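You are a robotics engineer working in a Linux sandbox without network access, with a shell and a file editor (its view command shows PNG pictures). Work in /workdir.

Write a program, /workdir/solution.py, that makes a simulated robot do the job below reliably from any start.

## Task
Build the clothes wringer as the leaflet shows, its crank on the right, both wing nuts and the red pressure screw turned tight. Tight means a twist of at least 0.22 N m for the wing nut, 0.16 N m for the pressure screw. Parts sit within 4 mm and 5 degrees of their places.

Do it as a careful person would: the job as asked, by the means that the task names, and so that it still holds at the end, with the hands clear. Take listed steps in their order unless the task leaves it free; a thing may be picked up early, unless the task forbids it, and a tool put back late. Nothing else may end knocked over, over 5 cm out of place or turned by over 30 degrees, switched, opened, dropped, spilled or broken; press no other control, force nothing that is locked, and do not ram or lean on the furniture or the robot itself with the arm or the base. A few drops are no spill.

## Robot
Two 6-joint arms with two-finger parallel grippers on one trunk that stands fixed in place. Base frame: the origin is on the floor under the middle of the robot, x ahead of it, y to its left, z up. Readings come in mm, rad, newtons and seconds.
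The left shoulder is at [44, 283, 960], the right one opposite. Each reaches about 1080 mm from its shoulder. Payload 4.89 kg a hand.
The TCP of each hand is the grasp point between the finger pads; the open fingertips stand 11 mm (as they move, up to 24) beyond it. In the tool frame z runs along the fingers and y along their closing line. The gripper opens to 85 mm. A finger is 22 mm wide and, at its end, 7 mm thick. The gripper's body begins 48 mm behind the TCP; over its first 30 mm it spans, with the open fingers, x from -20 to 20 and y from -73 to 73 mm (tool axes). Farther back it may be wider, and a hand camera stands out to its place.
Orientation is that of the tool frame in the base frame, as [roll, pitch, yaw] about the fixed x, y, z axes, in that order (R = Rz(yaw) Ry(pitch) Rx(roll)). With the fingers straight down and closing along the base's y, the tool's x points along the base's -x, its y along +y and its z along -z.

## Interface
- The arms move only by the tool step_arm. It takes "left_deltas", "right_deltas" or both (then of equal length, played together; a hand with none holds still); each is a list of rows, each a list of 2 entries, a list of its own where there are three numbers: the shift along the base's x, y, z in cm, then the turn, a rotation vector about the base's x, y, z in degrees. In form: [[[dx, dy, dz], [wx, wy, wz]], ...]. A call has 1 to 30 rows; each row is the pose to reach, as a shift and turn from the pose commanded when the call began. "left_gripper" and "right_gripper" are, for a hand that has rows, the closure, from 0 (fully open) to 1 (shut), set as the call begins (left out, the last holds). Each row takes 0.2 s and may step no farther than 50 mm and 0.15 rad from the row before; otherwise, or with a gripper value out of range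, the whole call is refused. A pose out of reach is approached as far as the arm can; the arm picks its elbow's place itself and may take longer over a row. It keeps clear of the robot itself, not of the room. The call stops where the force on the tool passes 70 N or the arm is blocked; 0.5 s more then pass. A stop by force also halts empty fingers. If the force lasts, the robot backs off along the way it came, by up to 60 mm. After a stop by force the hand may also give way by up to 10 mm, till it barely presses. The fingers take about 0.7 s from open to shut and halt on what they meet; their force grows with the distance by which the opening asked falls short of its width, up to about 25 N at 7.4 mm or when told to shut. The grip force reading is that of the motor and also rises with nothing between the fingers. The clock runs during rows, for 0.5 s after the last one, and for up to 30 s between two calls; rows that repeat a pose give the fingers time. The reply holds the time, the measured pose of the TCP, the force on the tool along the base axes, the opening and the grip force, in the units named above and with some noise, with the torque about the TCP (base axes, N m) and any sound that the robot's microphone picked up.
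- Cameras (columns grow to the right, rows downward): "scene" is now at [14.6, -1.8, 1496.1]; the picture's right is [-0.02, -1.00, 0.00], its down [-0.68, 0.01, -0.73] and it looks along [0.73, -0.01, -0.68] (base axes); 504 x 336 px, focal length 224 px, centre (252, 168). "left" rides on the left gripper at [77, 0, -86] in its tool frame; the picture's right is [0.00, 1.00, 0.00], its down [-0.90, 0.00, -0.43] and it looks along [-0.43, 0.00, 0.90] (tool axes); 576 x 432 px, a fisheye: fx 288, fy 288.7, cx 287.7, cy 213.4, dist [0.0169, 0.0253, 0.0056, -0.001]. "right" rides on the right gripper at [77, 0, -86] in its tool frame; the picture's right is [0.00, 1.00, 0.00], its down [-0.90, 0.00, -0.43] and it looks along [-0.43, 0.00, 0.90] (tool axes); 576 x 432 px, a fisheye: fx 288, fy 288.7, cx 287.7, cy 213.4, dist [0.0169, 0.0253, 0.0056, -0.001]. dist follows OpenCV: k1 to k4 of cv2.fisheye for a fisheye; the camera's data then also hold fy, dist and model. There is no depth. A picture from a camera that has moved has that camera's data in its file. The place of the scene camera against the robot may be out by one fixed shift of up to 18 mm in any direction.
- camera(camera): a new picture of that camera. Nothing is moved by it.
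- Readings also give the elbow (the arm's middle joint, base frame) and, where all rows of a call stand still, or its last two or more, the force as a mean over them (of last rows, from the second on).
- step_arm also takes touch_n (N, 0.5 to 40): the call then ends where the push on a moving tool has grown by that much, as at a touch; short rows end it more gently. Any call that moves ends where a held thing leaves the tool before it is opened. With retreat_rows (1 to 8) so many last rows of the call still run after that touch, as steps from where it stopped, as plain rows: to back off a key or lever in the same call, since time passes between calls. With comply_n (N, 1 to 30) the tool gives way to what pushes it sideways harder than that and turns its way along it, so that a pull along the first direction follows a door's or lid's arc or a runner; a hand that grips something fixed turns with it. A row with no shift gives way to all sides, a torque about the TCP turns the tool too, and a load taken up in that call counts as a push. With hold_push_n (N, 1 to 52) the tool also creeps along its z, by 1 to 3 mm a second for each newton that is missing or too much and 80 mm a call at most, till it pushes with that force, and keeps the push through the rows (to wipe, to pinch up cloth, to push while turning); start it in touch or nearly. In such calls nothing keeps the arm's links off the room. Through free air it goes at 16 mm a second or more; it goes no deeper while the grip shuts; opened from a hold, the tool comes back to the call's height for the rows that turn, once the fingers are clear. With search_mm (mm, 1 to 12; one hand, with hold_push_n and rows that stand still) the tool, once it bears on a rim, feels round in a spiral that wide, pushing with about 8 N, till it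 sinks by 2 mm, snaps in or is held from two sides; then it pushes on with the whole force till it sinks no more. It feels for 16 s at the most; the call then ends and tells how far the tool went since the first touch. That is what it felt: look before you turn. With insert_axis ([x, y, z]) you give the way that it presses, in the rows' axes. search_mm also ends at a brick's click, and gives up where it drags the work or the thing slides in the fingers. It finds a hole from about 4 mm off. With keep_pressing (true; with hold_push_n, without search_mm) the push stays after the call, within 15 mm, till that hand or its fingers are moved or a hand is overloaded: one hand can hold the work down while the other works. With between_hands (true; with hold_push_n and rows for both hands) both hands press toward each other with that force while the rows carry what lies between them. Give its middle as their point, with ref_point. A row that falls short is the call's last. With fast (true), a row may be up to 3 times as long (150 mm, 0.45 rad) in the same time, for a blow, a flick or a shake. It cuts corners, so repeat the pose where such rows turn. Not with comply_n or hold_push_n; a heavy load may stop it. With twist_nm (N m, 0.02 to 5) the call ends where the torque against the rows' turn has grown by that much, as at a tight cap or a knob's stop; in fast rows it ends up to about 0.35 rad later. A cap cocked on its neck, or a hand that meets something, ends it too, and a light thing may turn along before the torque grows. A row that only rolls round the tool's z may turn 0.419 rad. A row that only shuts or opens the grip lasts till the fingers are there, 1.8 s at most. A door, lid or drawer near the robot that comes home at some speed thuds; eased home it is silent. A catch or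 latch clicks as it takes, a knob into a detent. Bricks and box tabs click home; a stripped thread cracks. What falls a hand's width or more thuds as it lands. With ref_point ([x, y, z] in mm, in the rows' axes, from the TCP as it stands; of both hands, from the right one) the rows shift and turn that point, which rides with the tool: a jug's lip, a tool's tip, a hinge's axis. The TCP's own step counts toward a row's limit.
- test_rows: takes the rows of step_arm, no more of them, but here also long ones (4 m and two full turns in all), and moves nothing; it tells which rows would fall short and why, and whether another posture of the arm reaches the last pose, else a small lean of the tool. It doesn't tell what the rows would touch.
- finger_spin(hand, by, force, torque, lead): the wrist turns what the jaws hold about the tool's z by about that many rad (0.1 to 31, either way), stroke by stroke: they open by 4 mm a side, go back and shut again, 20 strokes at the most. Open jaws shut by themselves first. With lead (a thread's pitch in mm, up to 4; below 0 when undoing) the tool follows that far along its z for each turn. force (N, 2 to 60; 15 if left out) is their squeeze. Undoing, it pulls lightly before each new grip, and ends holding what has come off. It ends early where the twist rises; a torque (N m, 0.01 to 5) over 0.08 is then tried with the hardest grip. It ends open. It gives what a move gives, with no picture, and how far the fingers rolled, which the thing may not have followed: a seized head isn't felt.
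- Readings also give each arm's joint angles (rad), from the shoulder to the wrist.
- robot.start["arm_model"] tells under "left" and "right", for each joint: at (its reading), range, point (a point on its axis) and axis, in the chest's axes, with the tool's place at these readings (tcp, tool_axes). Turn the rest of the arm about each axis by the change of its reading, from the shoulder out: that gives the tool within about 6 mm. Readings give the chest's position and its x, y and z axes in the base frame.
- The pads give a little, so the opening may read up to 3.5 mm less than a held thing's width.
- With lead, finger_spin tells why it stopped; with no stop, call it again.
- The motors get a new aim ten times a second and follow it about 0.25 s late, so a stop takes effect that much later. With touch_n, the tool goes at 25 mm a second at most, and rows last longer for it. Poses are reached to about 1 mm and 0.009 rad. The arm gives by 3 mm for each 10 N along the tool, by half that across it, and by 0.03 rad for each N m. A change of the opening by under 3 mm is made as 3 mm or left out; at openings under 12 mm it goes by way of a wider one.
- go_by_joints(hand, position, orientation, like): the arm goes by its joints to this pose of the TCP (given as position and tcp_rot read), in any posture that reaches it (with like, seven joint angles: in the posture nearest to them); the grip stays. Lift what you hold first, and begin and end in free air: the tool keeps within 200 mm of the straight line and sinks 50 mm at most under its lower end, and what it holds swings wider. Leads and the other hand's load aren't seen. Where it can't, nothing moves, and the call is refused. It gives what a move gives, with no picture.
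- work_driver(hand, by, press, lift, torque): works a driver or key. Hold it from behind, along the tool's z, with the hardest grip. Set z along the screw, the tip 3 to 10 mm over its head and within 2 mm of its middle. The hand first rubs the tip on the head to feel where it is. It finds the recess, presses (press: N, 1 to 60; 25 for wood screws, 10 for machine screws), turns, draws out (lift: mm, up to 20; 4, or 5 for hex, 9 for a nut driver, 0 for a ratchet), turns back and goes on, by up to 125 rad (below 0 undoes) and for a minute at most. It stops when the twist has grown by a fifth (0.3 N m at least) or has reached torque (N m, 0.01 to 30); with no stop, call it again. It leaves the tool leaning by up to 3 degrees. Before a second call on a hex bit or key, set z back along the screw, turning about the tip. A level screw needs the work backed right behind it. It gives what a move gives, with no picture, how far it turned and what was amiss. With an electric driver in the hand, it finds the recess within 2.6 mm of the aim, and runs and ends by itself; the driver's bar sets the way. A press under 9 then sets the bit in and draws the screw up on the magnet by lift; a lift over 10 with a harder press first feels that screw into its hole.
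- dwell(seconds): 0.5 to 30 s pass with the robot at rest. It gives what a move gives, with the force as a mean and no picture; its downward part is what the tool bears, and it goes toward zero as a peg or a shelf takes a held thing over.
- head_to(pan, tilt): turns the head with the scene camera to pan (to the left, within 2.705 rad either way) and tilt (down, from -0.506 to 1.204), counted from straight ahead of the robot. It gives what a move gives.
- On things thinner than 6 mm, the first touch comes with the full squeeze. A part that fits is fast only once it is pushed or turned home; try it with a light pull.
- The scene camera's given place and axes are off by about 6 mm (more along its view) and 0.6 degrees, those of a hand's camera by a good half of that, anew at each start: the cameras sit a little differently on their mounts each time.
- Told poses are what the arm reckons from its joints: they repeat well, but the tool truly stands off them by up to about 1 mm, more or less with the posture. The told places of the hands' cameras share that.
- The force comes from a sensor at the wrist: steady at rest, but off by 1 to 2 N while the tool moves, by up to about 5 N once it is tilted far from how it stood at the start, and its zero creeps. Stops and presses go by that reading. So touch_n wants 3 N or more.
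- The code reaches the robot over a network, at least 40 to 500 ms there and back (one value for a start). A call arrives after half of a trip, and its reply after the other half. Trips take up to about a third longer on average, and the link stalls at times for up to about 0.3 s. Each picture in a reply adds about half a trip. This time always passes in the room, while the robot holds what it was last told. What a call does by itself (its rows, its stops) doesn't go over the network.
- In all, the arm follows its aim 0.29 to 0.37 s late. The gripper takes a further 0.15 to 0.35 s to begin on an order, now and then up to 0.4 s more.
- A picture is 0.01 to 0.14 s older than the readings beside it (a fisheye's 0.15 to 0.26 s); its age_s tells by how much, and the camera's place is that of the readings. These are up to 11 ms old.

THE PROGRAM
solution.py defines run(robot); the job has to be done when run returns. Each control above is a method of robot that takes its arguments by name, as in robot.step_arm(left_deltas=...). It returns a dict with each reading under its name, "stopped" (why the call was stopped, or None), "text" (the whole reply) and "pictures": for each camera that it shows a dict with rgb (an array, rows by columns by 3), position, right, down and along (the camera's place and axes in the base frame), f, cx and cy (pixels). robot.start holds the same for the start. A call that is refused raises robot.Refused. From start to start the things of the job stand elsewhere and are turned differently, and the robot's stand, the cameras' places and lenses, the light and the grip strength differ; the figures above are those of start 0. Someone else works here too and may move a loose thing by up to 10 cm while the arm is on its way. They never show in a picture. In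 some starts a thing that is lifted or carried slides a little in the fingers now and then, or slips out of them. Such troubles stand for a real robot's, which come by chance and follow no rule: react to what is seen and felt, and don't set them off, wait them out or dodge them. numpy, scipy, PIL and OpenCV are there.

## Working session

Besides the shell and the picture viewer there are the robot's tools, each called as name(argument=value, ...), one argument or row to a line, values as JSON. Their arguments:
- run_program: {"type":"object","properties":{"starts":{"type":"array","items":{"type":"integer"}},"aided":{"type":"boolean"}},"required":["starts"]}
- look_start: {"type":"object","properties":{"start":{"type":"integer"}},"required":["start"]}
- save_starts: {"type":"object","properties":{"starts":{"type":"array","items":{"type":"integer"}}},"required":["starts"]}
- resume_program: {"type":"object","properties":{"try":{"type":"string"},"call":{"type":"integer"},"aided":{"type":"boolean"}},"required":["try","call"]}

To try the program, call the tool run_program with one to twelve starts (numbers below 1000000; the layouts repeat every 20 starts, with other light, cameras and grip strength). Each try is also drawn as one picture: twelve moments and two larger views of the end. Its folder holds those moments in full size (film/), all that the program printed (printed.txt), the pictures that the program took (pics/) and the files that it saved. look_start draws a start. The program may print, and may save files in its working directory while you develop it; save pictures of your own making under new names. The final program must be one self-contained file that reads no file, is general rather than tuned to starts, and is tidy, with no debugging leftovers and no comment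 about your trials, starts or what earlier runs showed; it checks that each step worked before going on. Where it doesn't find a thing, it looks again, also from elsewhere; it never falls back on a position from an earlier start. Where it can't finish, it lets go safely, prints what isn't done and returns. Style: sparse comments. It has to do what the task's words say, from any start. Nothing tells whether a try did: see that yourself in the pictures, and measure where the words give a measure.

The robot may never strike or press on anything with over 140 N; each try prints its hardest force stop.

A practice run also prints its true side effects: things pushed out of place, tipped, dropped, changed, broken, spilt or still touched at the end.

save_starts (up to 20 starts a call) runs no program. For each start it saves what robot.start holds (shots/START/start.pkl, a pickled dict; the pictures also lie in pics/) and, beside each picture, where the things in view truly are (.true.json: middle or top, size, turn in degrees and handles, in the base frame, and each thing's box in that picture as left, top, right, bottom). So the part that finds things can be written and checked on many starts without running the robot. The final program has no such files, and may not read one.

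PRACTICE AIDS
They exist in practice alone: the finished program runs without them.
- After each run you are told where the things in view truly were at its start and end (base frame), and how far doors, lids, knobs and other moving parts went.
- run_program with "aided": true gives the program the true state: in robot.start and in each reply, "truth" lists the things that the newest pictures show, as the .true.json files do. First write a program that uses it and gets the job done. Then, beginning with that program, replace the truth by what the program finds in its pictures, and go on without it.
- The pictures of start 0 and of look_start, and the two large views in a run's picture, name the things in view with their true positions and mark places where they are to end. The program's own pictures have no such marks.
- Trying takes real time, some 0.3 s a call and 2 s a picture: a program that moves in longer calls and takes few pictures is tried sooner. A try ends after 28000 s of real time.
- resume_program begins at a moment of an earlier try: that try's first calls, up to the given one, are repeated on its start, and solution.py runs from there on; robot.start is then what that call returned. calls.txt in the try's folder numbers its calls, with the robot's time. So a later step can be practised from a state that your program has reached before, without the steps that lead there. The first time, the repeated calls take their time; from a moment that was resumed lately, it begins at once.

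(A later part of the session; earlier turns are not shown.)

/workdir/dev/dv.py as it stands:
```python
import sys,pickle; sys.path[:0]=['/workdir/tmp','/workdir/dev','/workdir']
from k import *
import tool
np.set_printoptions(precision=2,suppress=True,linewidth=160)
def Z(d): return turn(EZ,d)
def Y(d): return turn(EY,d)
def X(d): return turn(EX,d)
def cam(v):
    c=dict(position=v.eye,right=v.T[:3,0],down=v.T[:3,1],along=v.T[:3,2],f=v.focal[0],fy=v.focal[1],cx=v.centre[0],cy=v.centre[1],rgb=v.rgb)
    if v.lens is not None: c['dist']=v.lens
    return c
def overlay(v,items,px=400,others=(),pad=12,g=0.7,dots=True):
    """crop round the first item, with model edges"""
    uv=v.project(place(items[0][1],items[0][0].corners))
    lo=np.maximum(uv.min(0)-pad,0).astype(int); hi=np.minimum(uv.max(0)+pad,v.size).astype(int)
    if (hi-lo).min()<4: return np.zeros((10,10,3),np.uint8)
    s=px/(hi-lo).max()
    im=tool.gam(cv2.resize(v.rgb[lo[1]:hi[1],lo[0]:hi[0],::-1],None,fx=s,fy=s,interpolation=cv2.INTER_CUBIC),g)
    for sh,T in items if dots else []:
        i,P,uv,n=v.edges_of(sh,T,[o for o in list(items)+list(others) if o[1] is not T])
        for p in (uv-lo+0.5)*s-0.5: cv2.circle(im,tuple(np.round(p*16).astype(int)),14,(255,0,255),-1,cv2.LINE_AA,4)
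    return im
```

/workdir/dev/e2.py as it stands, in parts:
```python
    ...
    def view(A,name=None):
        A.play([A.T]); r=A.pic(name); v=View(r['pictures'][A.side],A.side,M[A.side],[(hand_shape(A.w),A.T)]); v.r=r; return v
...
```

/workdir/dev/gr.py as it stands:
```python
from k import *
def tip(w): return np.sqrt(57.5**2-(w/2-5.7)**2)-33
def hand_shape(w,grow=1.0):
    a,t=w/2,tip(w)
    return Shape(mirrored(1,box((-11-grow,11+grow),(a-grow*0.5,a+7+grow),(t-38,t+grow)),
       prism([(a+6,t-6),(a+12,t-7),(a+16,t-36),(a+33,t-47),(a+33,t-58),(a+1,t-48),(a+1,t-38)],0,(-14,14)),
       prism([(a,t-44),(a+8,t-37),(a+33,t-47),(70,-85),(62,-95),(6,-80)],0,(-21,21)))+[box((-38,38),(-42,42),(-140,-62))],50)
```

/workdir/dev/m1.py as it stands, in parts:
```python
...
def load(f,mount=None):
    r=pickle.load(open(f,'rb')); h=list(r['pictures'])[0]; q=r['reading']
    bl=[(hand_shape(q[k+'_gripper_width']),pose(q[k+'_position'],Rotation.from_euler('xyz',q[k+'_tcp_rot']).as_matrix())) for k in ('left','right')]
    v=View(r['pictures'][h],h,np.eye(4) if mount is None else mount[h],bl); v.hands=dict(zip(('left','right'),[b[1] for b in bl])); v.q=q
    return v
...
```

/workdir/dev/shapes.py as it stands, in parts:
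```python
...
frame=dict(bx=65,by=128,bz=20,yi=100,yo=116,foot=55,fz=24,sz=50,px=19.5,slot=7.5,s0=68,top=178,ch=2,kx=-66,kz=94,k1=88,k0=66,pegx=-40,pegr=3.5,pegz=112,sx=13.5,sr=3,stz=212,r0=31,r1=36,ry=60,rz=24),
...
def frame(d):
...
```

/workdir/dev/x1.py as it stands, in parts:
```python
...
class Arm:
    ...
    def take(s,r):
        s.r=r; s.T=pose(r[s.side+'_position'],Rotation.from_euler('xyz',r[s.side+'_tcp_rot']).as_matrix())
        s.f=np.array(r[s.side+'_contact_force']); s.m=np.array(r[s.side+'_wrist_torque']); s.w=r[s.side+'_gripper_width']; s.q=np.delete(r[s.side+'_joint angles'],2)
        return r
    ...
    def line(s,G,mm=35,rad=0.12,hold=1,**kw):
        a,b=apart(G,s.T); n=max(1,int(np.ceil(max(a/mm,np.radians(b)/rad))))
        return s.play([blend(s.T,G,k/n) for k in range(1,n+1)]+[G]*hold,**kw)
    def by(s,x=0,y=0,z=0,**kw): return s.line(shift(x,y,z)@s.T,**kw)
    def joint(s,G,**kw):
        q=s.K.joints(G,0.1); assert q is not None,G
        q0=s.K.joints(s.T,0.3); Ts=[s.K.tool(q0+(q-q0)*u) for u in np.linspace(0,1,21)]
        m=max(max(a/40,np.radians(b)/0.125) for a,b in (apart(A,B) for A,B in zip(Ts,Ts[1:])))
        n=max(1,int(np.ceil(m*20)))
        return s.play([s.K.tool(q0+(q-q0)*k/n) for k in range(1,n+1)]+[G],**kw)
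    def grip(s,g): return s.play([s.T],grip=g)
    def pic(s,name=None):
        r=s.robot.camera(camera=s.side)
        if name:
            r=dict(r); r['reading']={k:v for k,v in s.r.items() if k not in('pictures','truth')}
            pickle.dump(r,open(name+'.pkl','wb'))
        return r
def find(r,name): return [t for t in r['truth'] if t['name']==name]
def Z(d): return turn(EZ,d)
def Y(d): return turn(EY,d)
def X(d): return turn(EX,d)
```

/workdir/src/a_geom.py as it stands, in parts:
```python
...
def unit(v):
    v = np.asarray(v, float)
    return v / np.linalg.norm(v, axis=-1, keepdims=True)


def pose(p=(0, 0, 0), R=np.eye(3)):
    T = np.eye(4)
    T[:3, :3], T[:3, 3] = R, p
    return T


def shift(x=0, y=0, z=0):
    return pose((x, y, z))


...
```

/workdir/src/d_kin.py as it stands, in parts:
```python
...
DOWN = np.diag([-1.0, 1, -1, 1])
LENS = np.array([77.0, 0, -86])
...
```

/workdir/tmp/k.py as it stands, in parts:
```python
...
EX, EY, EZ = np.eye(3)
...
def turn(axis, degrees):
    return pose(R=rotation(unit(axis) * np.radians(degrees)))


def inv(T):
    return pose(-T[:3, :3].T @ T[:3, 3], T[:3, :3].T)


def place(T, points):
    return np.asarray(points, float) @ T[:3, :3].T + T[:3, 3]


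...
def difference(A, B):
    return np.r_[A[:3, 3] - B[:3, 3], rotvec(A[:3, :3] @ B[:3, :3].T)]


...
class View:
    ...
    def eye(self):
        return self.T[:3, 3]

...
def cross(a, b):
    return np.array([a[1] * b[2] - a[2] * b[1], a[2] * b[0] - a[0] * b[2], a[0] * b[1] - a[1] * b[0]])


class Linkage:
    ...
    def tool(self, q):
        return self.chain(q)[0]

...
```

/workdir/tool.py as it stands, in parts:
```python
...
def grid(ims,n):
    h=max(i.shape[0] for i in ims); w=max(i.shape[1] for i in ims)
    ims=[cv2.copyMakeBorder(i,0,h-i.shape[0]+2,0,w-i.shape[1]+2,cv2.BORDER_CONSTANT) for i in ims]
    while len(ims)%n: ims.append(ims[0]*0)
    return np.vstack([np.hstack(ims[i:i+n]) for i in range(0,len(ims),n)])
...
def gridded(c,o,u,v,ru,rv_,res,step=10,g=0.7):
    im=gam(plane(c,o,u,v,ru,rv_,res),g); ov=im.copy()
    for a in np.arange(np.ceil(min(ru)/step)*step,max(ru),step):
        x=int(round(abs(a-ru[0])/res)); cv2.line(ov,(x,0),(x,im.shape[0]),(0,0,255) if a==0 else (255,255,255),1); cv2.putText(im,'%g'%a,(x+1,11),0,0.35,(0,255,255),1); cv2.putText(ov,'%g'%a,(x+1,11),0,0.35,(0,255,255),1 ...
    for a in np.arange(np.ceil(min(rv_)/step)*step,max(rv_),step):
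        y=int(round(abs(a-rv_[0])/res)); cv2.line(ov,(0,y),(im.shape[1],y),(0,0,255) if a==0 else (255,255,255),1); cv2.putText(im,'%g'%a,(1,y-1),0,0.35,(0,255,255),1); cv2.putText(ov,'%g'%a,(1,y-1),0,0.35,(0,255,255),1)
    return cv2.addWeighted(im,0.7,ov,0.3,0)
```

```bash
cd /workdir; ls runs; for d in $(ls -d runs/* | tail -2); do echo $d; cut -c1-200 $d/printed.txt; done
```

```text
002_start1
003_start0
004_start9
005_start9
006_start15
007_start15
007_start2
007_start9
008_start15
009_start9
runs/008_start15
T [ 769.3  149.8 1000.6] f [ 0.  -0.2 -0.8] m [0.04 0.   0.01] w 4.0 [771.0, 150.0, 978.0] 0.0 1 [967.0, 989.0]
  >> stopped in row 14 (left hand): the force on the tool changed by as much as was asked; the commanded pose now lies on the row's line, as far along as the tool got ["stopped in row 14 (left hand): 
T [769.5 149.6 988.4] f [-0.9 -0.4 -0.2] m [ 0.06 -0.05  0.01] w 4.0 [771.0, 150.0, 965.0] 1.0 0 [955.0, 976.0]
T [769.8 150.5 988.4] f [-0.4  3.6 -0.6] m [-0.04 -0.05  0.05] w 4.0 [771.0, 150.0, 965.0] -29.0 0 [955.0, 976.0]
T [770.2 151.1 988.3] f [ 2.6  4.1 -0.9] m [ 0.1  -0.11  0.05] w 4.0 [771.0, 150.0, 965.0] -60.0 0 [955.0, 976.0]
T [770.9 151.4 988.3] f [ 5.5  3.8 -1.7] m [ 0.24 -0.21  0.04] w 4.0 [771.0, 150.0, 965.0] -90.0 0 [955.0, 976.0]
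T [770.9 151.5 988.3] f [-0.2 -0.4 -0.7] m [ 0.06 -0.01  0.01] w 16.7 [771.0, 150.0, 965.0] -90.0 0 [955.0, 976.0]
['time: 90.9', 'fingers rolled: 6.283', 'strokes: 3']
T [770.8 149.5 988.1] f [-0.3 -0.5 -0.8] m [ 0.09 -0.04  0.  ] w 12.7 [770.0, 150.0, 965.0] -89.0 0 [955.0, 976.0]
['time: 121.6', 'fingers rolled: 6.283', 'strokes: 3']
T [770.6 150.3 988.4] f [ 0.   0.  -0.9] m [0.01 0.02 0.  ] w 12.7 [770.0, 150.0, 965.0] -89.0 0 [955.0, 976.0]
['time: 150.9', 'fingers rolled: 6.283', 'strokes: 3']
T [770.5 150.1 988.4] f [-0.7 -0.2 -0.8] m [ 0.04 -0.09  0.  ] w 12.7 [770.0, 150.0, 965.0] -89.0 0 [955.0, 976.0]
['time: 188.4', 'fingers rolled: 6.283', 'strokes: 3']
T [770.2 149.2 988.3] f [ 0.   0.1 -0.9] m [-0.01  0.01 -0.01] w 12.7 [770.0, 150.0, 965.0] -88.0 0 [955.0, 976.0]
T [ 770.3  149.1 1038.3] f [-0.1 -0.2 -0.5] m [ 0.05 -0.01 -0.02] w 12.7 [770.0, 150.0, 965.0] -88.0 0 [955.0, 976.0]
runs/009_start9
T [702.7 223.5 842. ] f [ 0.1  0.6 -0.9] m [-0.09  0.02  0.  ] w 17.9 [703.0, 224.0, 807.0] 0.0 0 [780.0, 834.0]
T [703.  222.6 841.7] f [-0.1  0.5 -0.9] m [-0.08 -0.01  0.  ] w 17.9 [703.0, 223.0, 807.0] 0.0 0 [780.0, 833.0]
T [703.  222.5 822. ] f [-0.1  0.  -0.3] m [ 0.01 -0.02  0.01] w 17.9 [703.0, 223.0, 787.0] 0.0 0 [760.0, 813.0]
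T [703.  222.5 821.9] f [ 0.3 -0.4 -0.2] m [0.06 0.03 0.  ] w 17.9 [703.0, 223.0, 787.0] -30.0 0 [760.0, 813.0]
T [703.1 222.5 821.7] f [ 0.1 -0.1 -0.7] m [-0.01  0.02 -0.01] w 17.9 [703.0, 223.0, 786.0] -60.0 0 [760.0, 813.0]
T [703.1 222.5 821.9] f [-0.1 -0.4 -0.9] m [ 0.07 -0.02 -0.01] w 17.9 [704.0, 223.0, 787.0] -90.0 1 [760.0, 813.0]
T [703.1 222.5 822. ] f [-0.2 -0.6  0. ] m [ 0.09 -0.03  0.  ] w 29.9 [704.0, 223.0, 784.0] -90.0 0 [758.0, 811.0]
['time: 112.4', 'fingers rolled: 6.283', 'strokes: 3']
T [703.2 222.6 820.5] f [-0.1 -0.1  0.3] m [ 0.01 -0.01  0.  ] w 28.1 [704.0, 223.0, 784.0] -103.0 0 [757.0, 811.0]
['time: 141.4', 'fingers rolled: 6.283', 'strokes: 3']
T [701.7 222.8 818.5] f [-0.5 -0.4  0.2] m [ 0.06 -0.07 -0.01] w 28.1 [702.0, 222.0, 784.0] -102.0 0 [757.0, 811.0]
['time: 170.4', 'fingers rolled: 6.283', 'strokes: 3']
T [702.3 223.1 817.4] f [0.5 0.  0. ] m [-0.01  0.08  0.01] w 28.1 [703.0, 223.0, 784.0] -102.0 0 [757.0, 811.0]
T [702.4 223.  867.5] f [ 0.   0.3 -0.3] m [-0.04  0.   -0.02] w 28.1 [703.0, 223.0, 784.0] -102.0 0 [757.0, 811.0]
```

```bash
cd /workdir
export OMP_NUM_THREADS=1; cat > dev/t1.py <<'E'
from m1 import *
ims=[]
for f in ['009_start9/screw0','009_start9/screw1','009_start9/screw2','009_start9/screw3','006_start15/brass1','006_start15/brass4']:
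    v=load('runs/'+f+'.pkl'); im=tool.gam(v.rgb[...,::-1].copy(),0.6)
    ims.append(im)
cv2.imwrite('tmp/a.png',tool.grid(ims,3))
E
python3 dev/t1.py; python3 -c "
import pickle;r=pickle.load(open('shots/0/start.pkl','rb'));print(r.keys());import pprint;pprint.pprint(r['arm_model'],width=200);print(r['left_position'],r['left_tcp_rot'],r['left_joint angles'], r['pictures']['left'].keys())"
```

```text
dict_keys(['stopped', 'text', 'time', 'left_position', 'left_tcp_rot', 'left_contact_force', 'left_wrist_torque', 'left_gripper_width', 'left_grip_force', 'left_joint angles', 'left_elbow', 'right_position', 'right_tcp_rot', 'right_contact_force', 'right_wrist_torque', 'right_gripper_width', 'right_grip_force', 'right_joint angles', 'right_elbow', 'chest position', 'chest axes', 'head pan, tilt', 'pictures', 'arm_model'])
{'left': {'at': [0.11973, 0.32271, 0.0, 1.43501, 1.75772, 1.5708, 0.11903],
          'axis': [[0.0, 0.0, -1.0], [0.1194, 0.9929, 0.0], [0.0, 0.0, 0.0], [0.1194, 0.9929, 0.0], [-0.1194, -0.9929, 0.0], [0.9929, -0.1194, -0.0001], [0.0001, -0.0001, 1.0]],
          'point': [[60.0, 420.0, 0.0], [43.5, 283.0, 0.0], [43.5, 283.0, 0.0], [193.0, 397.0, 403.1], [575.4, 351.0, 330.2], [560.2, 224.9, 330.2], [659.5, 213.0, 230.2]],
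          'range': [[-2.96706, 2.96706], [-1.65806, 1.95477], [0.0, 0.0], [0.03491, 2.86234], [-1.15192, 4.76475], [-2.96706, 2.96706], [-3.05433, 3.05433]],
          'slides': [False, False, False, False, False, False, False],
          'tcp': [659.5, 213.0, 88.2],
          'tool_axes': [[-1.0, 0.0006, 0.0001], [0.0006, 1.0, 0.0001], [-0.0001, 0.0001, -1.0]]},
 'right': {'at': [-0.02705, -0.01623, 0.0, 1.90695, 1.89124, 1.56905, -0.03037],
           'axis': [[0.0, 0.0, 1.0], [0.027, 0.9996, 0.0], [0.0, 0.0, 0.0], [0.027, 0.9996, 0.0], [-0.027, -0.9996, 0.0], [-0.9996, 0.027, -0.0004], [0.0004, 0.0018, -1.0]],
           'point': [[60.0, -420.0, 0.0], [63.7, -282.1, 0.0], [63.7, -282.1, 0.0], [53.3, -412.8, 424.9], [425.3, -422.9, 301.6], [428.7, -295.9, 301.6], [528.7, -298.5, 201.7]],
           'range': [[-2.96706, 2.96706], [-1.65806, 1.95477], [0.0, 0.0], [0.03491, 2.86234], [-1.15192, 4.76475], [-2.96706, 2.96706], [-3.05433, 3.05433]],
           'slides': [False, False, False, False, False, False, False],
           'tcp': [528.8, -298.2, 59.6],
           'tool_axes': [[-1.0, -0.0033, -0.0004], [-0.0033, 1.0, 0.0018], [0.0004, 0.0018, -1.0]]}}
[659.6, 213.0, 1048.1] [3.142, 0.0, -3.141] [0.12, 0.323, 0.0, 1.435, 1.758, 1.571, 0.119] dict_keys(['position', 'right', 'down', 'along', 'f', 'cx', 'cy', 'fy', 'dist', 'model', 'age_s', 'rgb'])
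```

View /workdir/tmp/a.png

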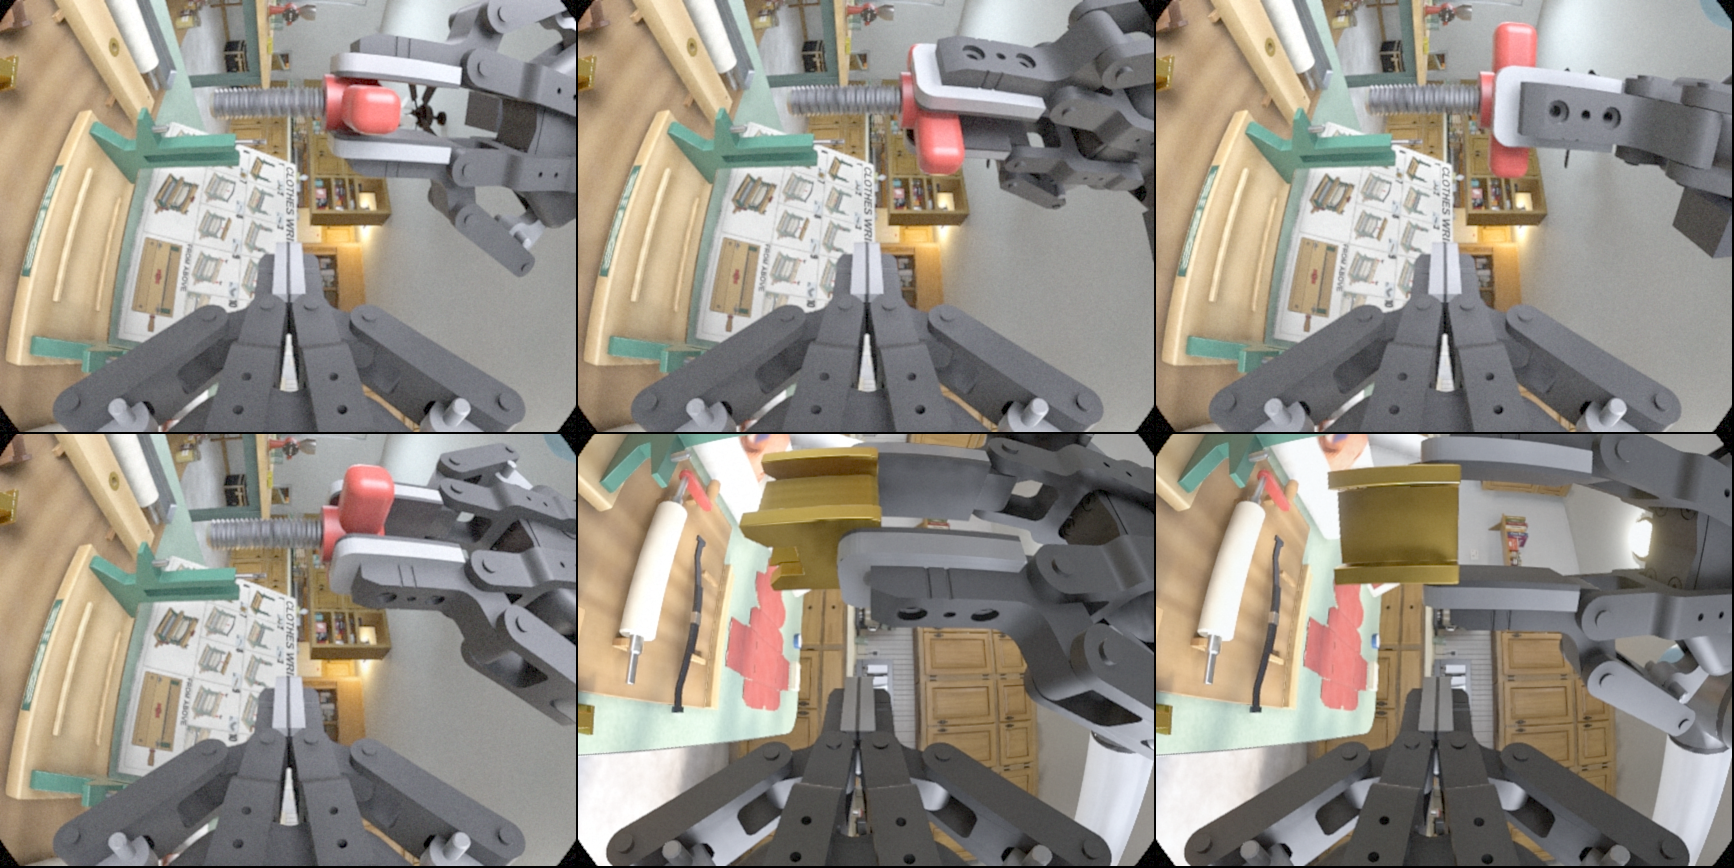

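```bash
cd /workdir && cat > dev/e4.py <<'E'
def run(robot):
    np.set_printoptions(precision=2,suppress=True,linewidth=160)
    L=Arm(robot,'left'); Q=Arm(robot,'right')
    fr=find(robot.start,'wringer frame')[0]['centre']
    if fr[0]==935:
        P=np.array([600,60,1000.]); L.joint(shift(*P)@Z(-40)@DOWN); Q.take(L.r)
        V=Z(50)@Y(-90)@Z(-90)@DOWN; G2=pose(P+[0,0,110]-270*V[:3,:3]@unit([-0.2,0,1])-V[:3,:3]@LENS,V[:3,:3])
        Q.joint(G2,grip=1)
        for k,(a,g) in enumerate([(-40,0),(-40,0.7),(-40,1),(-130,0.7),(-85,0.7),(50,0.7),(5,0.7),(140,0.7)]):
            L.joint(shift(*P)@Z(a)@DOWN,grip=g); L.grip(g); Q.take(L.r); Q.pic(f'hand{k}')
    else:
        def approach(A,B):
            Q.take(L.r); Q.joint(shift(0,-200,0)@B,grip=0.4); L.take(Q.r); L.joint(A,grip=0.4); Q.take(L.r)
            rows=[[[0,k,0],[0,0,0]] for k in range(1,21)]
            r=robot.test_rows(right_deltas=rows); print(r['text'][-600:])
        approach(shift(620,30,1050)@X(-30)@Z(-90)@DOWN,shift(620,-0,1050)@X(30)@Z(90)@DOWN)
        approach(shift(620,30,1050)@X(-45)@Z(-90)@DOWN,shift(620,-0,1050)@X(0)@Z(90)@DOWN)
        approach(shift(620,30,1050)@X(-70)@Z(-90)@DOWN,shift(620,30,1050)@X(70)@DOWN)
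        Q.line(shift(0,170,0)@Q.T,mm=10,touch_n=8); print(Q.T[:3,3]); Q.pic('near'); Q.line(shift(0,30,0)@Q.T,mm=3,touch_n=8); print(Q.T[:3,3],Q.f)
        Q.by(y=-200); L.take(Q.r)
        approach(shift(620,30,1050)@X(-30)@Z(-90)@DOWN,shift(620,-0,1050)@X(30)@Z(90)@DOWN)
        Q.line(shift(0,170,0)@Q.T,mm=10,touch_n=8); print(Q.T[:3,3]); Q.pic('near2'); Q.line(shift(0,30,0)@Q.T,mm=3,touch_n=8); print(Q.T[:3,3],Q.f)
E
(cat src/a_geom.py src/c_vision.py src/d_kin.py; grep -hv '^from k' dev/shapes.py dev/gr.py; cat dev/x1.py dev/e4.py) > solution.py; python3 -c "import solution"; (sleep 45; top -b -n1 | head -15; free -m) > tmp/top.txt 2>&1 &
```

```text
(no output)
```

run_program(
  starts=[11,8],
  aided=true,
)

```text
start 11: the program ran to its end; ended at 44 s after 26 calls; force stops 0; side effects: none; picture: runs/010_start11/film.png
truly, at the start (base frame, mm): wringer frame middle [935.0, 40.0, 855.0], turned -90.0 degrees; drip pan middle [816.0, 403.0, 756.0], turned 173.0 degrees; wooden bearing middle [814.0, -47.0, 760.0], turned -39.0 degrees; brass bearing middle [833.0, 71.0, 763.0], turned 85.0 degrees; wooden bearing middle [717.0, 140.0, 760.0], turned 137.0 degrees; brass bearing middle [693.0, 13.0, 754.0], turned 103.0 degrees; crank roller middle [879.0, -192.0, 771.0], turned 0.0 degrees; plain roller middle [850.0, 314.0, 771.0], turned 0.0 degrees; leaf spring middle [845.0, -235.0, 761.0], turned 0.0 degrees; top bar middle [895.0, 242.0, 766.0], turned -2.0 degrees; feed board middle [861.0, -329.0, 766.0], turned 166.0 degrees; wing nut middle [721.0, 65.0, 755.0], turned 93.0 degrees; wing nut middle [750.0, -34.0, 755.0], turned 166.0 degrees; pressure screw middle [698.0, -111.0, 758.0], turned 84.0 degrees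; wringer parts board middle [875.0, 40.0, 764.0], turned -90.0 degrees
truly, at the end (base frame, mm): wringer frame middle [935.0, 40.0, 855.0], turned -90.0 degrees; drip pan middle [816.0, 403.0, 756.0], turned 173.0 degrees; wooden bearing middle [814.0, -47.0, 760.0], turned -39.0 degrees; brass bearing middle [833.0, 71.0, 763.0], turned 85.0 degrees; wooden bearing middle [717.0, 140.0, 760.0], turned 137.0 degrees; brass bearing middle [693.0, 13.0, 754.0], turned 103.0 degrees; crank roller middle [879.0, -192.0, 771.0], turned 0.0 degrees; plain roller middle [850.0, 314.0, 771.0], turned 0.0 degrees; leaf spring middle [845.0, -235.0, 761.0], turned 0.0 degrees; top bar middle [895.0, 242.0, 766.0], turned -2.0 degrees; feed board middle [861.0, -329.0, 766.0], turned 166.0 degrees; wing nut middle [721.0, 65.0, 755.0], turned 93.0 degrees; wing nut middle [750.0, -34.0, 755.0], turned 166.0 degrees; pressure screw middle [698.0, -111.0, 758.0], turned 84.0 degrees; wringer parts board middle [875.0, 40.0, 764.0], turned -90.0 degrees

start 8: the program ran to its end; ended at 54 s after 19 calls; force stops 0; side effects: none; picture: runs/010_start8/film.png
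truly, at the start (base frame, mm): wringer frame middle [948.0, 54.0, 855.0], turned -90.0 degrees; drip pan middle [927.0, 426.0, 756.0], turned 24.0 degrees; wooden bearing middle [760.0, 173.0, 760.0], turned -44.0 degrees; brass bearing middle [695.0, 18.0, 754.0], turned 74.0 degrees; wooden bearing middle [841.0, 151.0, 760.0], turned -19.0 degrees; brass bearing middle [691.0, 94.0, 754.0], turned -135.0 degrees; crank roller middle [893.0, -177.0, 771.0], turned 0.0 degrees; plain roller middle [863.0, 328.0, 771.0], turned 0.0 degrees; leaf spring middle [858.0, -221.0, 761.0], turned 0.0 degrees; top bar middle [858.0, 249.0, 766.0], turned 0.0 degrees; feed board middle [885.0, -304.0, 766.0], turned -168.0 degrees; wing nut middle [768.0, 74.0, 759.0], turned 0.0 degrees; wing nut middle [820.0, 24.0, 755.0], turned -4.0 degrees; pressure screw middle [737.0, -41.0, 758.0], turned 158.0 degrees
truly, at the end (base frame, mm): wringer frame middle [948.0, 54.0, 855.0], turned -90.0 degrees; drip pan middle [927.0, 426.0, 756.0], turned 24.0 degrees; wooden bearing middle [760.0, 173.0, 760.0], turned -44.0 degrees; brass bearing middle [695.0, 18.0, 754.0], turned 74.0 degrees; wooden bearing middle [841.0, 151.0, 760.0], turned -19.0 degrees; brass bearing middle [691.0, 94.0, 754.0], turned -135.0 degrees; crank roller middle [893.0, -177.0, 771.0], turned 0.0 degrees; plain roller middle [863.0, 328.0, 771.0], turned 0.0 degrees; leaf spring middle [858.0, -221.0, 761.0], turned 0.0 degrees; top bar middle [858.0, 249.0, 766.0], turned 0.0 degrees; feed board middle [885.0, -304.0, 766.0], turned -168.0 degrees; wing nut middle [768.0, 74.0, 759.0], turned 0.0 degrees; wing nut middle [820.0, 24.0, 755.0], turned -4.0 degrees; pressure screw middle [737.0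, -41.0, 758.0], turned 158.0 degrees; wringer parts board middle [888.0, 54.0, 764.0], turned -90.0 degrees
every row is in reach
every row is in reach
every row is in reach
[ 619.7    0.4 1049.8]
[ 620.1   30.2 1049.8] [1.1 2.  1.4]
every row is in reach
[ 620.1  -30.3 1049.1]
  >> stopped in row 11 (right hand): the force on the tool changed by as much as was asked (hand on the other arm); the commanded pose now lies on the row's line, as far along as the tool got ["stopped in row 11 (right hand): the force on the tool changed by as much as was asked (hand on the other arm); the commanded pose now lies on the row's line, as far along as the tool got"]
[ 621.2   -7.1 1048.4] [1.2 0.3 0.6]
```

```bash
cd /workdir && cat tmp/top.txt; ls runs | tail -2; export OMP_NUM_THREADS=1; cat > dev/t1.py <<'E'
from m1 import *
ims=[]
for k in range(8):
    v=load(f'runs/010_start11/hand{k}.pkl'); T=v.hands['left']; c=cam(v)
    if k<3: ims.append(tool.gridded(c,T[:3,3],T[:3,1],T[:3,2],(-100,100),(-290,40),0.45,20,0.6))
    if k in(3,5): ims.append(tool.gridded(c,T[:3,3],T[:3,0],T[:3,2],(-70,130),(-290,40),0.45,20,0.6))
    if k==7: ims.append(tool.gridded(c,T[:3,3]+77*T[:3,0]*0,T[:3,1],T[:3,2],(-100,100),(-290,40),0.45,20,0.6))
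cv2.imwrite('tmp/a.png',tool.grid(ims,3))
E
python3 dev/t1.py
```

```text
top - 11:42:42 up  1:00,  0 users,  load average: 0.00, 0.00, 0.03
Tasks: 80 total, 1 running, 79 sleep, 0 d-sleep, 0 stopped, 0 zombie
%Cpu(s):  0.0 us,  4.7 sy,  0.0 ni, 90.7 id,  0.0 wa,  0.0 hi,  0.0 si,  4.7 st 
MiB Mem :   3984.7 total,   3579.3 free,    341.8 used,    281.8 buff/cache     
MiB Swap:      0.0 total,      0.0 free,      0.0 used.   3642.9 avail Mem 

  PID USER      PR  NI    VIRT    RES    SHR S  %CPU  %MEM     TIME+ COMMAND
    1 root      10 -10   64840  12812   9928 S   4.9   0.3   0:12.84 process_a+
    2 root      20   0       0      0      0 S   0.0   0.0   0:00.00 kthreadd
    3 root      20   0       0      0      0 S   0.0   0.0   0:00.00 pool_work+
    4 root       0 -20       0      0      0 I   0.0   0.0   0:00.00 kworker/R+
    5 root       0 -20       0      0      0 I   0.0   0.0   0:00.00 kworker/R+
    6 root       0 -20       0      0      0 I   0.0   0.0   0:00.00 kworker/R+
    7 root       0 -20       0      0      0 I   0.0   0.0   0:00.00 kworker/R+
    8 root       0 -20       0      0      0 I   0.0   0.0   0:00.00 kworker/R+
               total        used        free      shared  buff/cache   available
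Mem:            3984         341        3579          13         281        3643
Swap:              0           0           0
010_start11
010_start8
```

View /workdir/tmp/a.png

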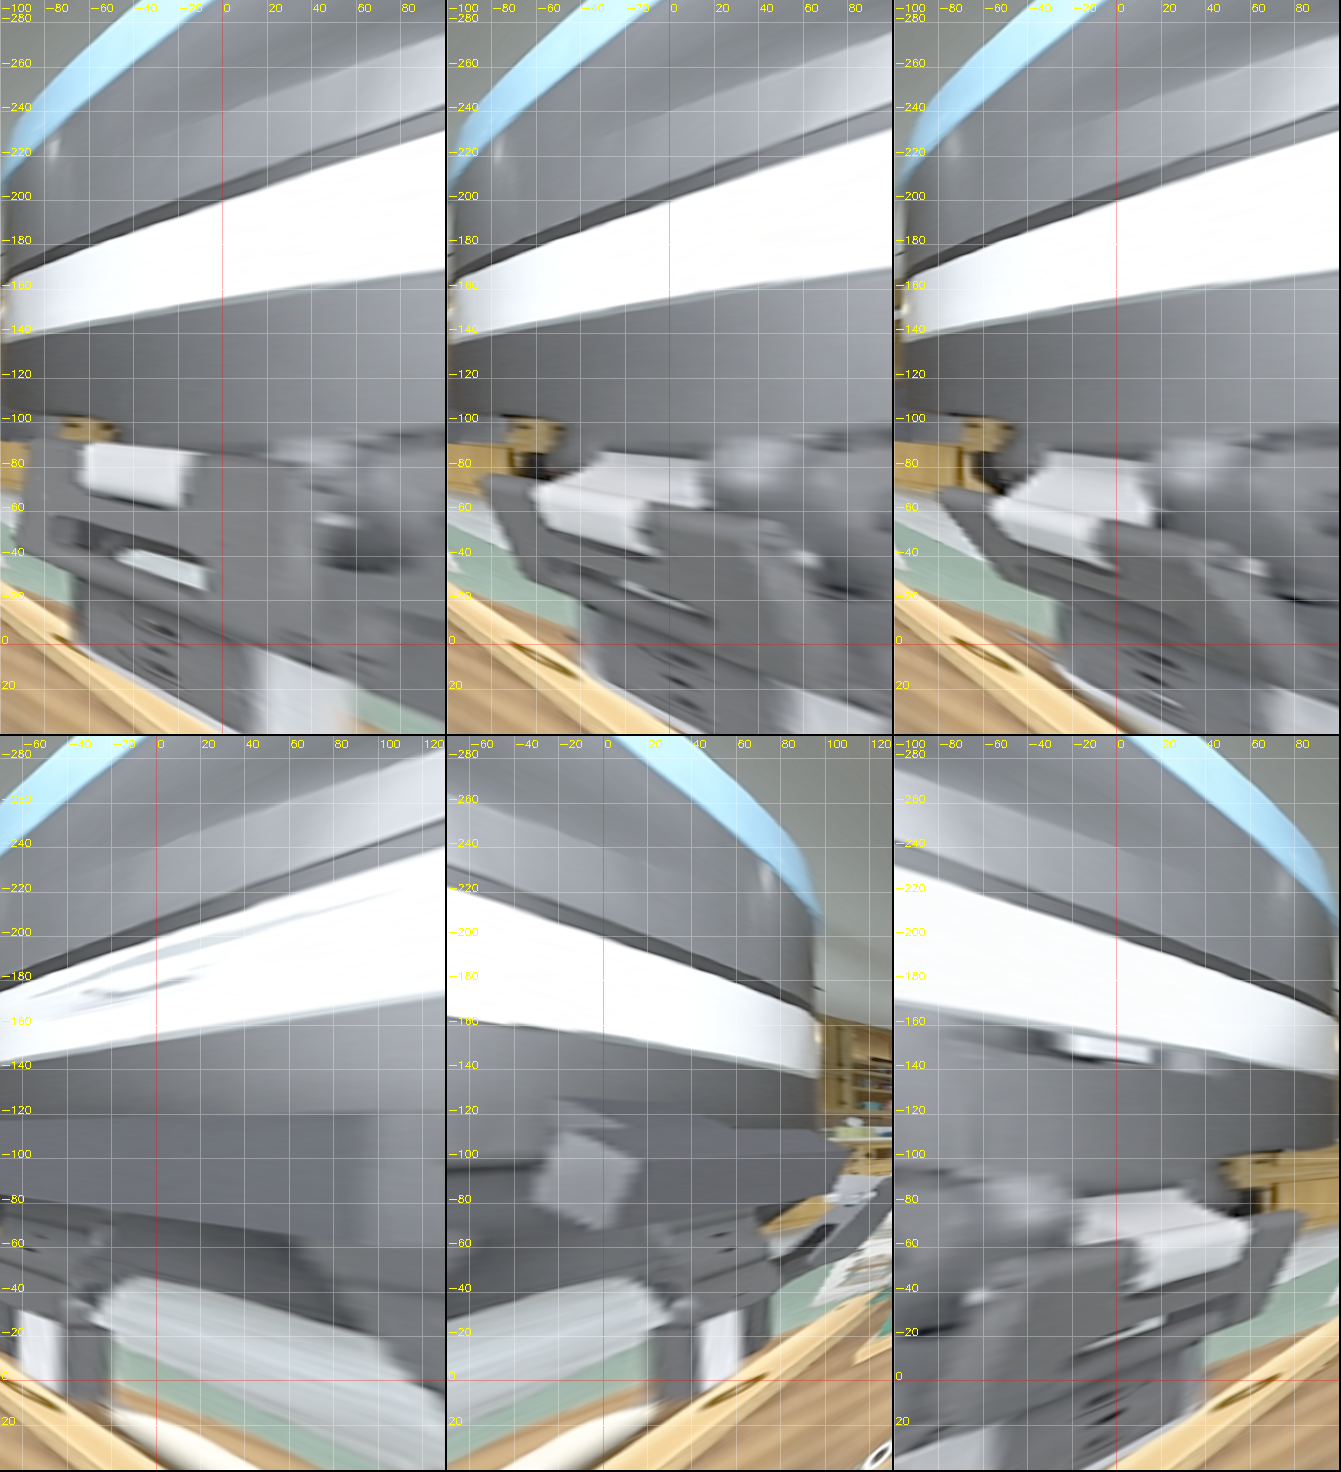

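```bash
cd /workdir && export OMP_NUM_THREADS=1; cat > dev/t1.py <<'E'
from m1 import *
ims=[]
for k in (0,2,7,3,5,4):
    v=load(f'runs/010_start11/hand{k}.pkl'); T=v.hands['left']; c=cam(v); print(k,place(inv(T),v.eye))
    if k in (0,2): ims.append(tool.gridded(c,T[:3,3],T[:3,0],T[:3,2],(-70,130),(-290,40),0.45,20,0.6))
    if k==7: ims.append(tool.gridded(c,T[:3,3],T[:3,0],T[:3,2],(-70,130),(-290,40),0.45,20,0.6))
    if k==3: ims.append(tool.gridded(c,T[:3,3]+85*T[:3,0]*(place(inv(T),v.eye)[0]>0),T[:3,1],T[:3,2],(-100,100),(-290,40),0.45,20,0.6))
    if k==5: ims.append(tool.gridded(c,T[:3,3]+85*T[:3,0]*(place(inv(T),v.eye)[0]>0),T[:3,1],T[:3,2],(-100,100),(-290,40),0.45,20,0.6))
    if k==4: ims.append(tool.gam(v.rgb[...,::-1].transpose(1,0,2)[::-1].copy(),0.6))
cv2.imwrite('tmp/a.png',tool.grid(ims,3))
E
python3 dev/t1.py
```

```text
0 [  53.22 -265.36 -111.32]
2 [  55.6  -264.57 -111.21]
7 [ -53.56  265.76 -110.68]
3 [-265.31  -54.27 -111.41]
5 [ 264.95   55.59 -111.33]
4 [-149.89 -224.86 -111.33]
```

View /workdir/tmp/a.png

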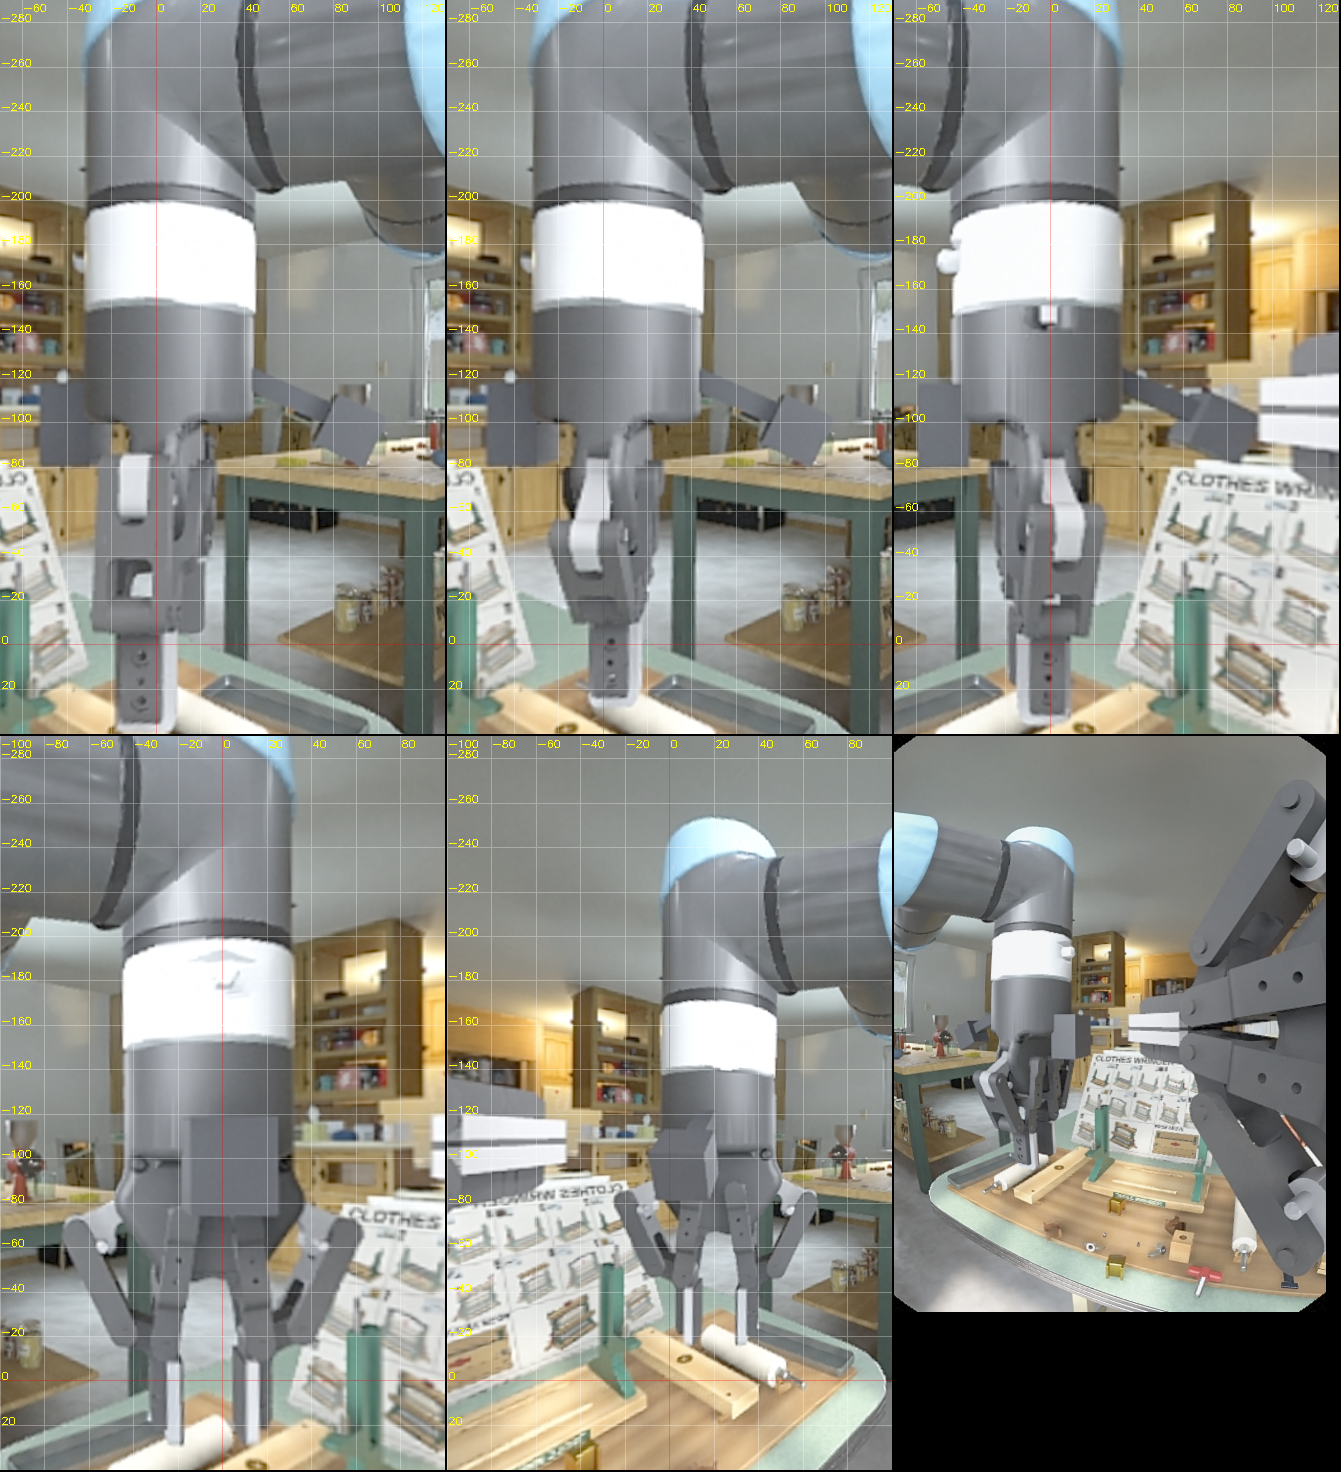

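```bash
cd /workdir && export OMP_NUM_THREADS=1; cat dev/m4.py; cat > dev/t1.py <<'E'
from m1 import *
M=pickle.load(open('tmp/m3.pkl','rb')); M=M[0] if isinstance(M,tuple) else M
print({k:difference(v,np.eye(4)) for k,v in M.items()})
ims=[]
for k in range(4):
    v=load(f'runs/009_start9/screw{k}.pkl',M); T=v.hands['left']; c=cam(v); e=place(inv(T),v.eye); print(e)
    d=unit(np.r_[e[:2],0]); u=T[:3,:3]@np.cross(d,EZ)
    ims.append(tool.gridded(c,T[:3,3],u,T[:3,2],(-32,32),(0,70),0.15,5,0.7))
F=np.array([789,12,749.])
for n,z,rx,ry in (('r6',0,(-230,-130),(-160,-60)),('r7',0,(-230,-130),(-160,-60)),('l12',0,(-240,-140),(-60,40)),('r9',0,(-240,-140),(-60,40))):
    v=load(f'runs/005_start9/{n}.pkl',M); print(n,v.eye-F)
    ims.append(tool.gridded(cam(v),F+[0,0,z],EY,EX,ry[::-1],rx[::-1],0.235,10,0.7))
cv2.imwrite('tmp/a.png',tool.grid(ims,4))
E
python3 dev/t1.py
```

```text
from m1 import *
D='runs/006_start15/'; ims=[]
for name,h,T0 in (('wood','left',shift(0,0,37)@X(180)@Z(90)),('brass','right',shift(0,0,43)@X(180)@Z(90)),('nut','left',shift(0,0,34)@X(180))):
    vs=[load(D+f'{name}{k}.pkl') for k in range(5)]
    # express everything in the holder's tool frame
    for v in vs:
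        A=inv(v.hands[h]); v.told=A@v.told; v.T=v.told; v.play=(0.3,0.002); w=v.q[h+'_gripper_width']
        v.blockers=[]
    pads=[Body(make('pad'),Z(a)@shift(0,w/2,tip(w)),(0.01,)*3+(1e-4,)*3) for a in (0,180)]
    b=Body(make(name),T0,(2,2,2,0.05,0.05,0.05))
    for v in vs:
        best=None
        for dx in np.arange(-6,6.1,1):
          for dy in np.arange(-6,6.1,1):
            v.T=v.told@shift(dx,dy,0); s=0
            for o in [b]+pads:
                i,P,uv,nn=v.edges_of(o.shape,o.T,[(u.shape,u.T) for u in [b]+pads if u is not o]); g=np.max([v.edge_strength(uv+k*nn,nn) for k in (-2,-1,0,1,2)],0); s+=(g/(g+12)*o.shape.shares[i]).sum()
            if best is None or s>best[0]: best=(s,v.T,dx,dy)
        v.T=best[1]; v.play=(2,0.004); print(best[2:],end='')
    for it in range(4):
        fit([b]+pads,vs,reaches=(10,6,3) if it==0 else (3,2))
        if it<3:
            tune(name,list(DIM[name]),[(b.T,vs,[(p.shape,p.T) for p in pads])],steps=(0.4,),verbose=it==2); b.shape=make(name)
    print(name,w,difference(b.T,T0)*[1,1,1,57,57,57],b.support,[p.support for p in pads])
    ims+=[overlay(v,[(o.shape,o.T) for o in [b]+pads],350,pad=25) for v in vs]
cv2.imwrite('tmp/a.png',tool.grid(ims,5))
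{'left': array([-1.45, -0.97, -1.68,  0.  ,  0.  , -0.  ]), 'right': array([ 1.21,  0.86, -1.27, -0.01,  0.  , -0.  ])}
[-91.57  -3.33  36.2 ]
[-63.41 -67.4   36.39]
[  2.94 -92.12  35.96]
[ 67.18 -62.96  35.23]
r6 [-175.11 -110.2   202.02]
r7 [-273.07 -110.4   172.93]
l12 [-214.46   25.25  166.72]
r9 [-206.62  -71.6   182.13]
```

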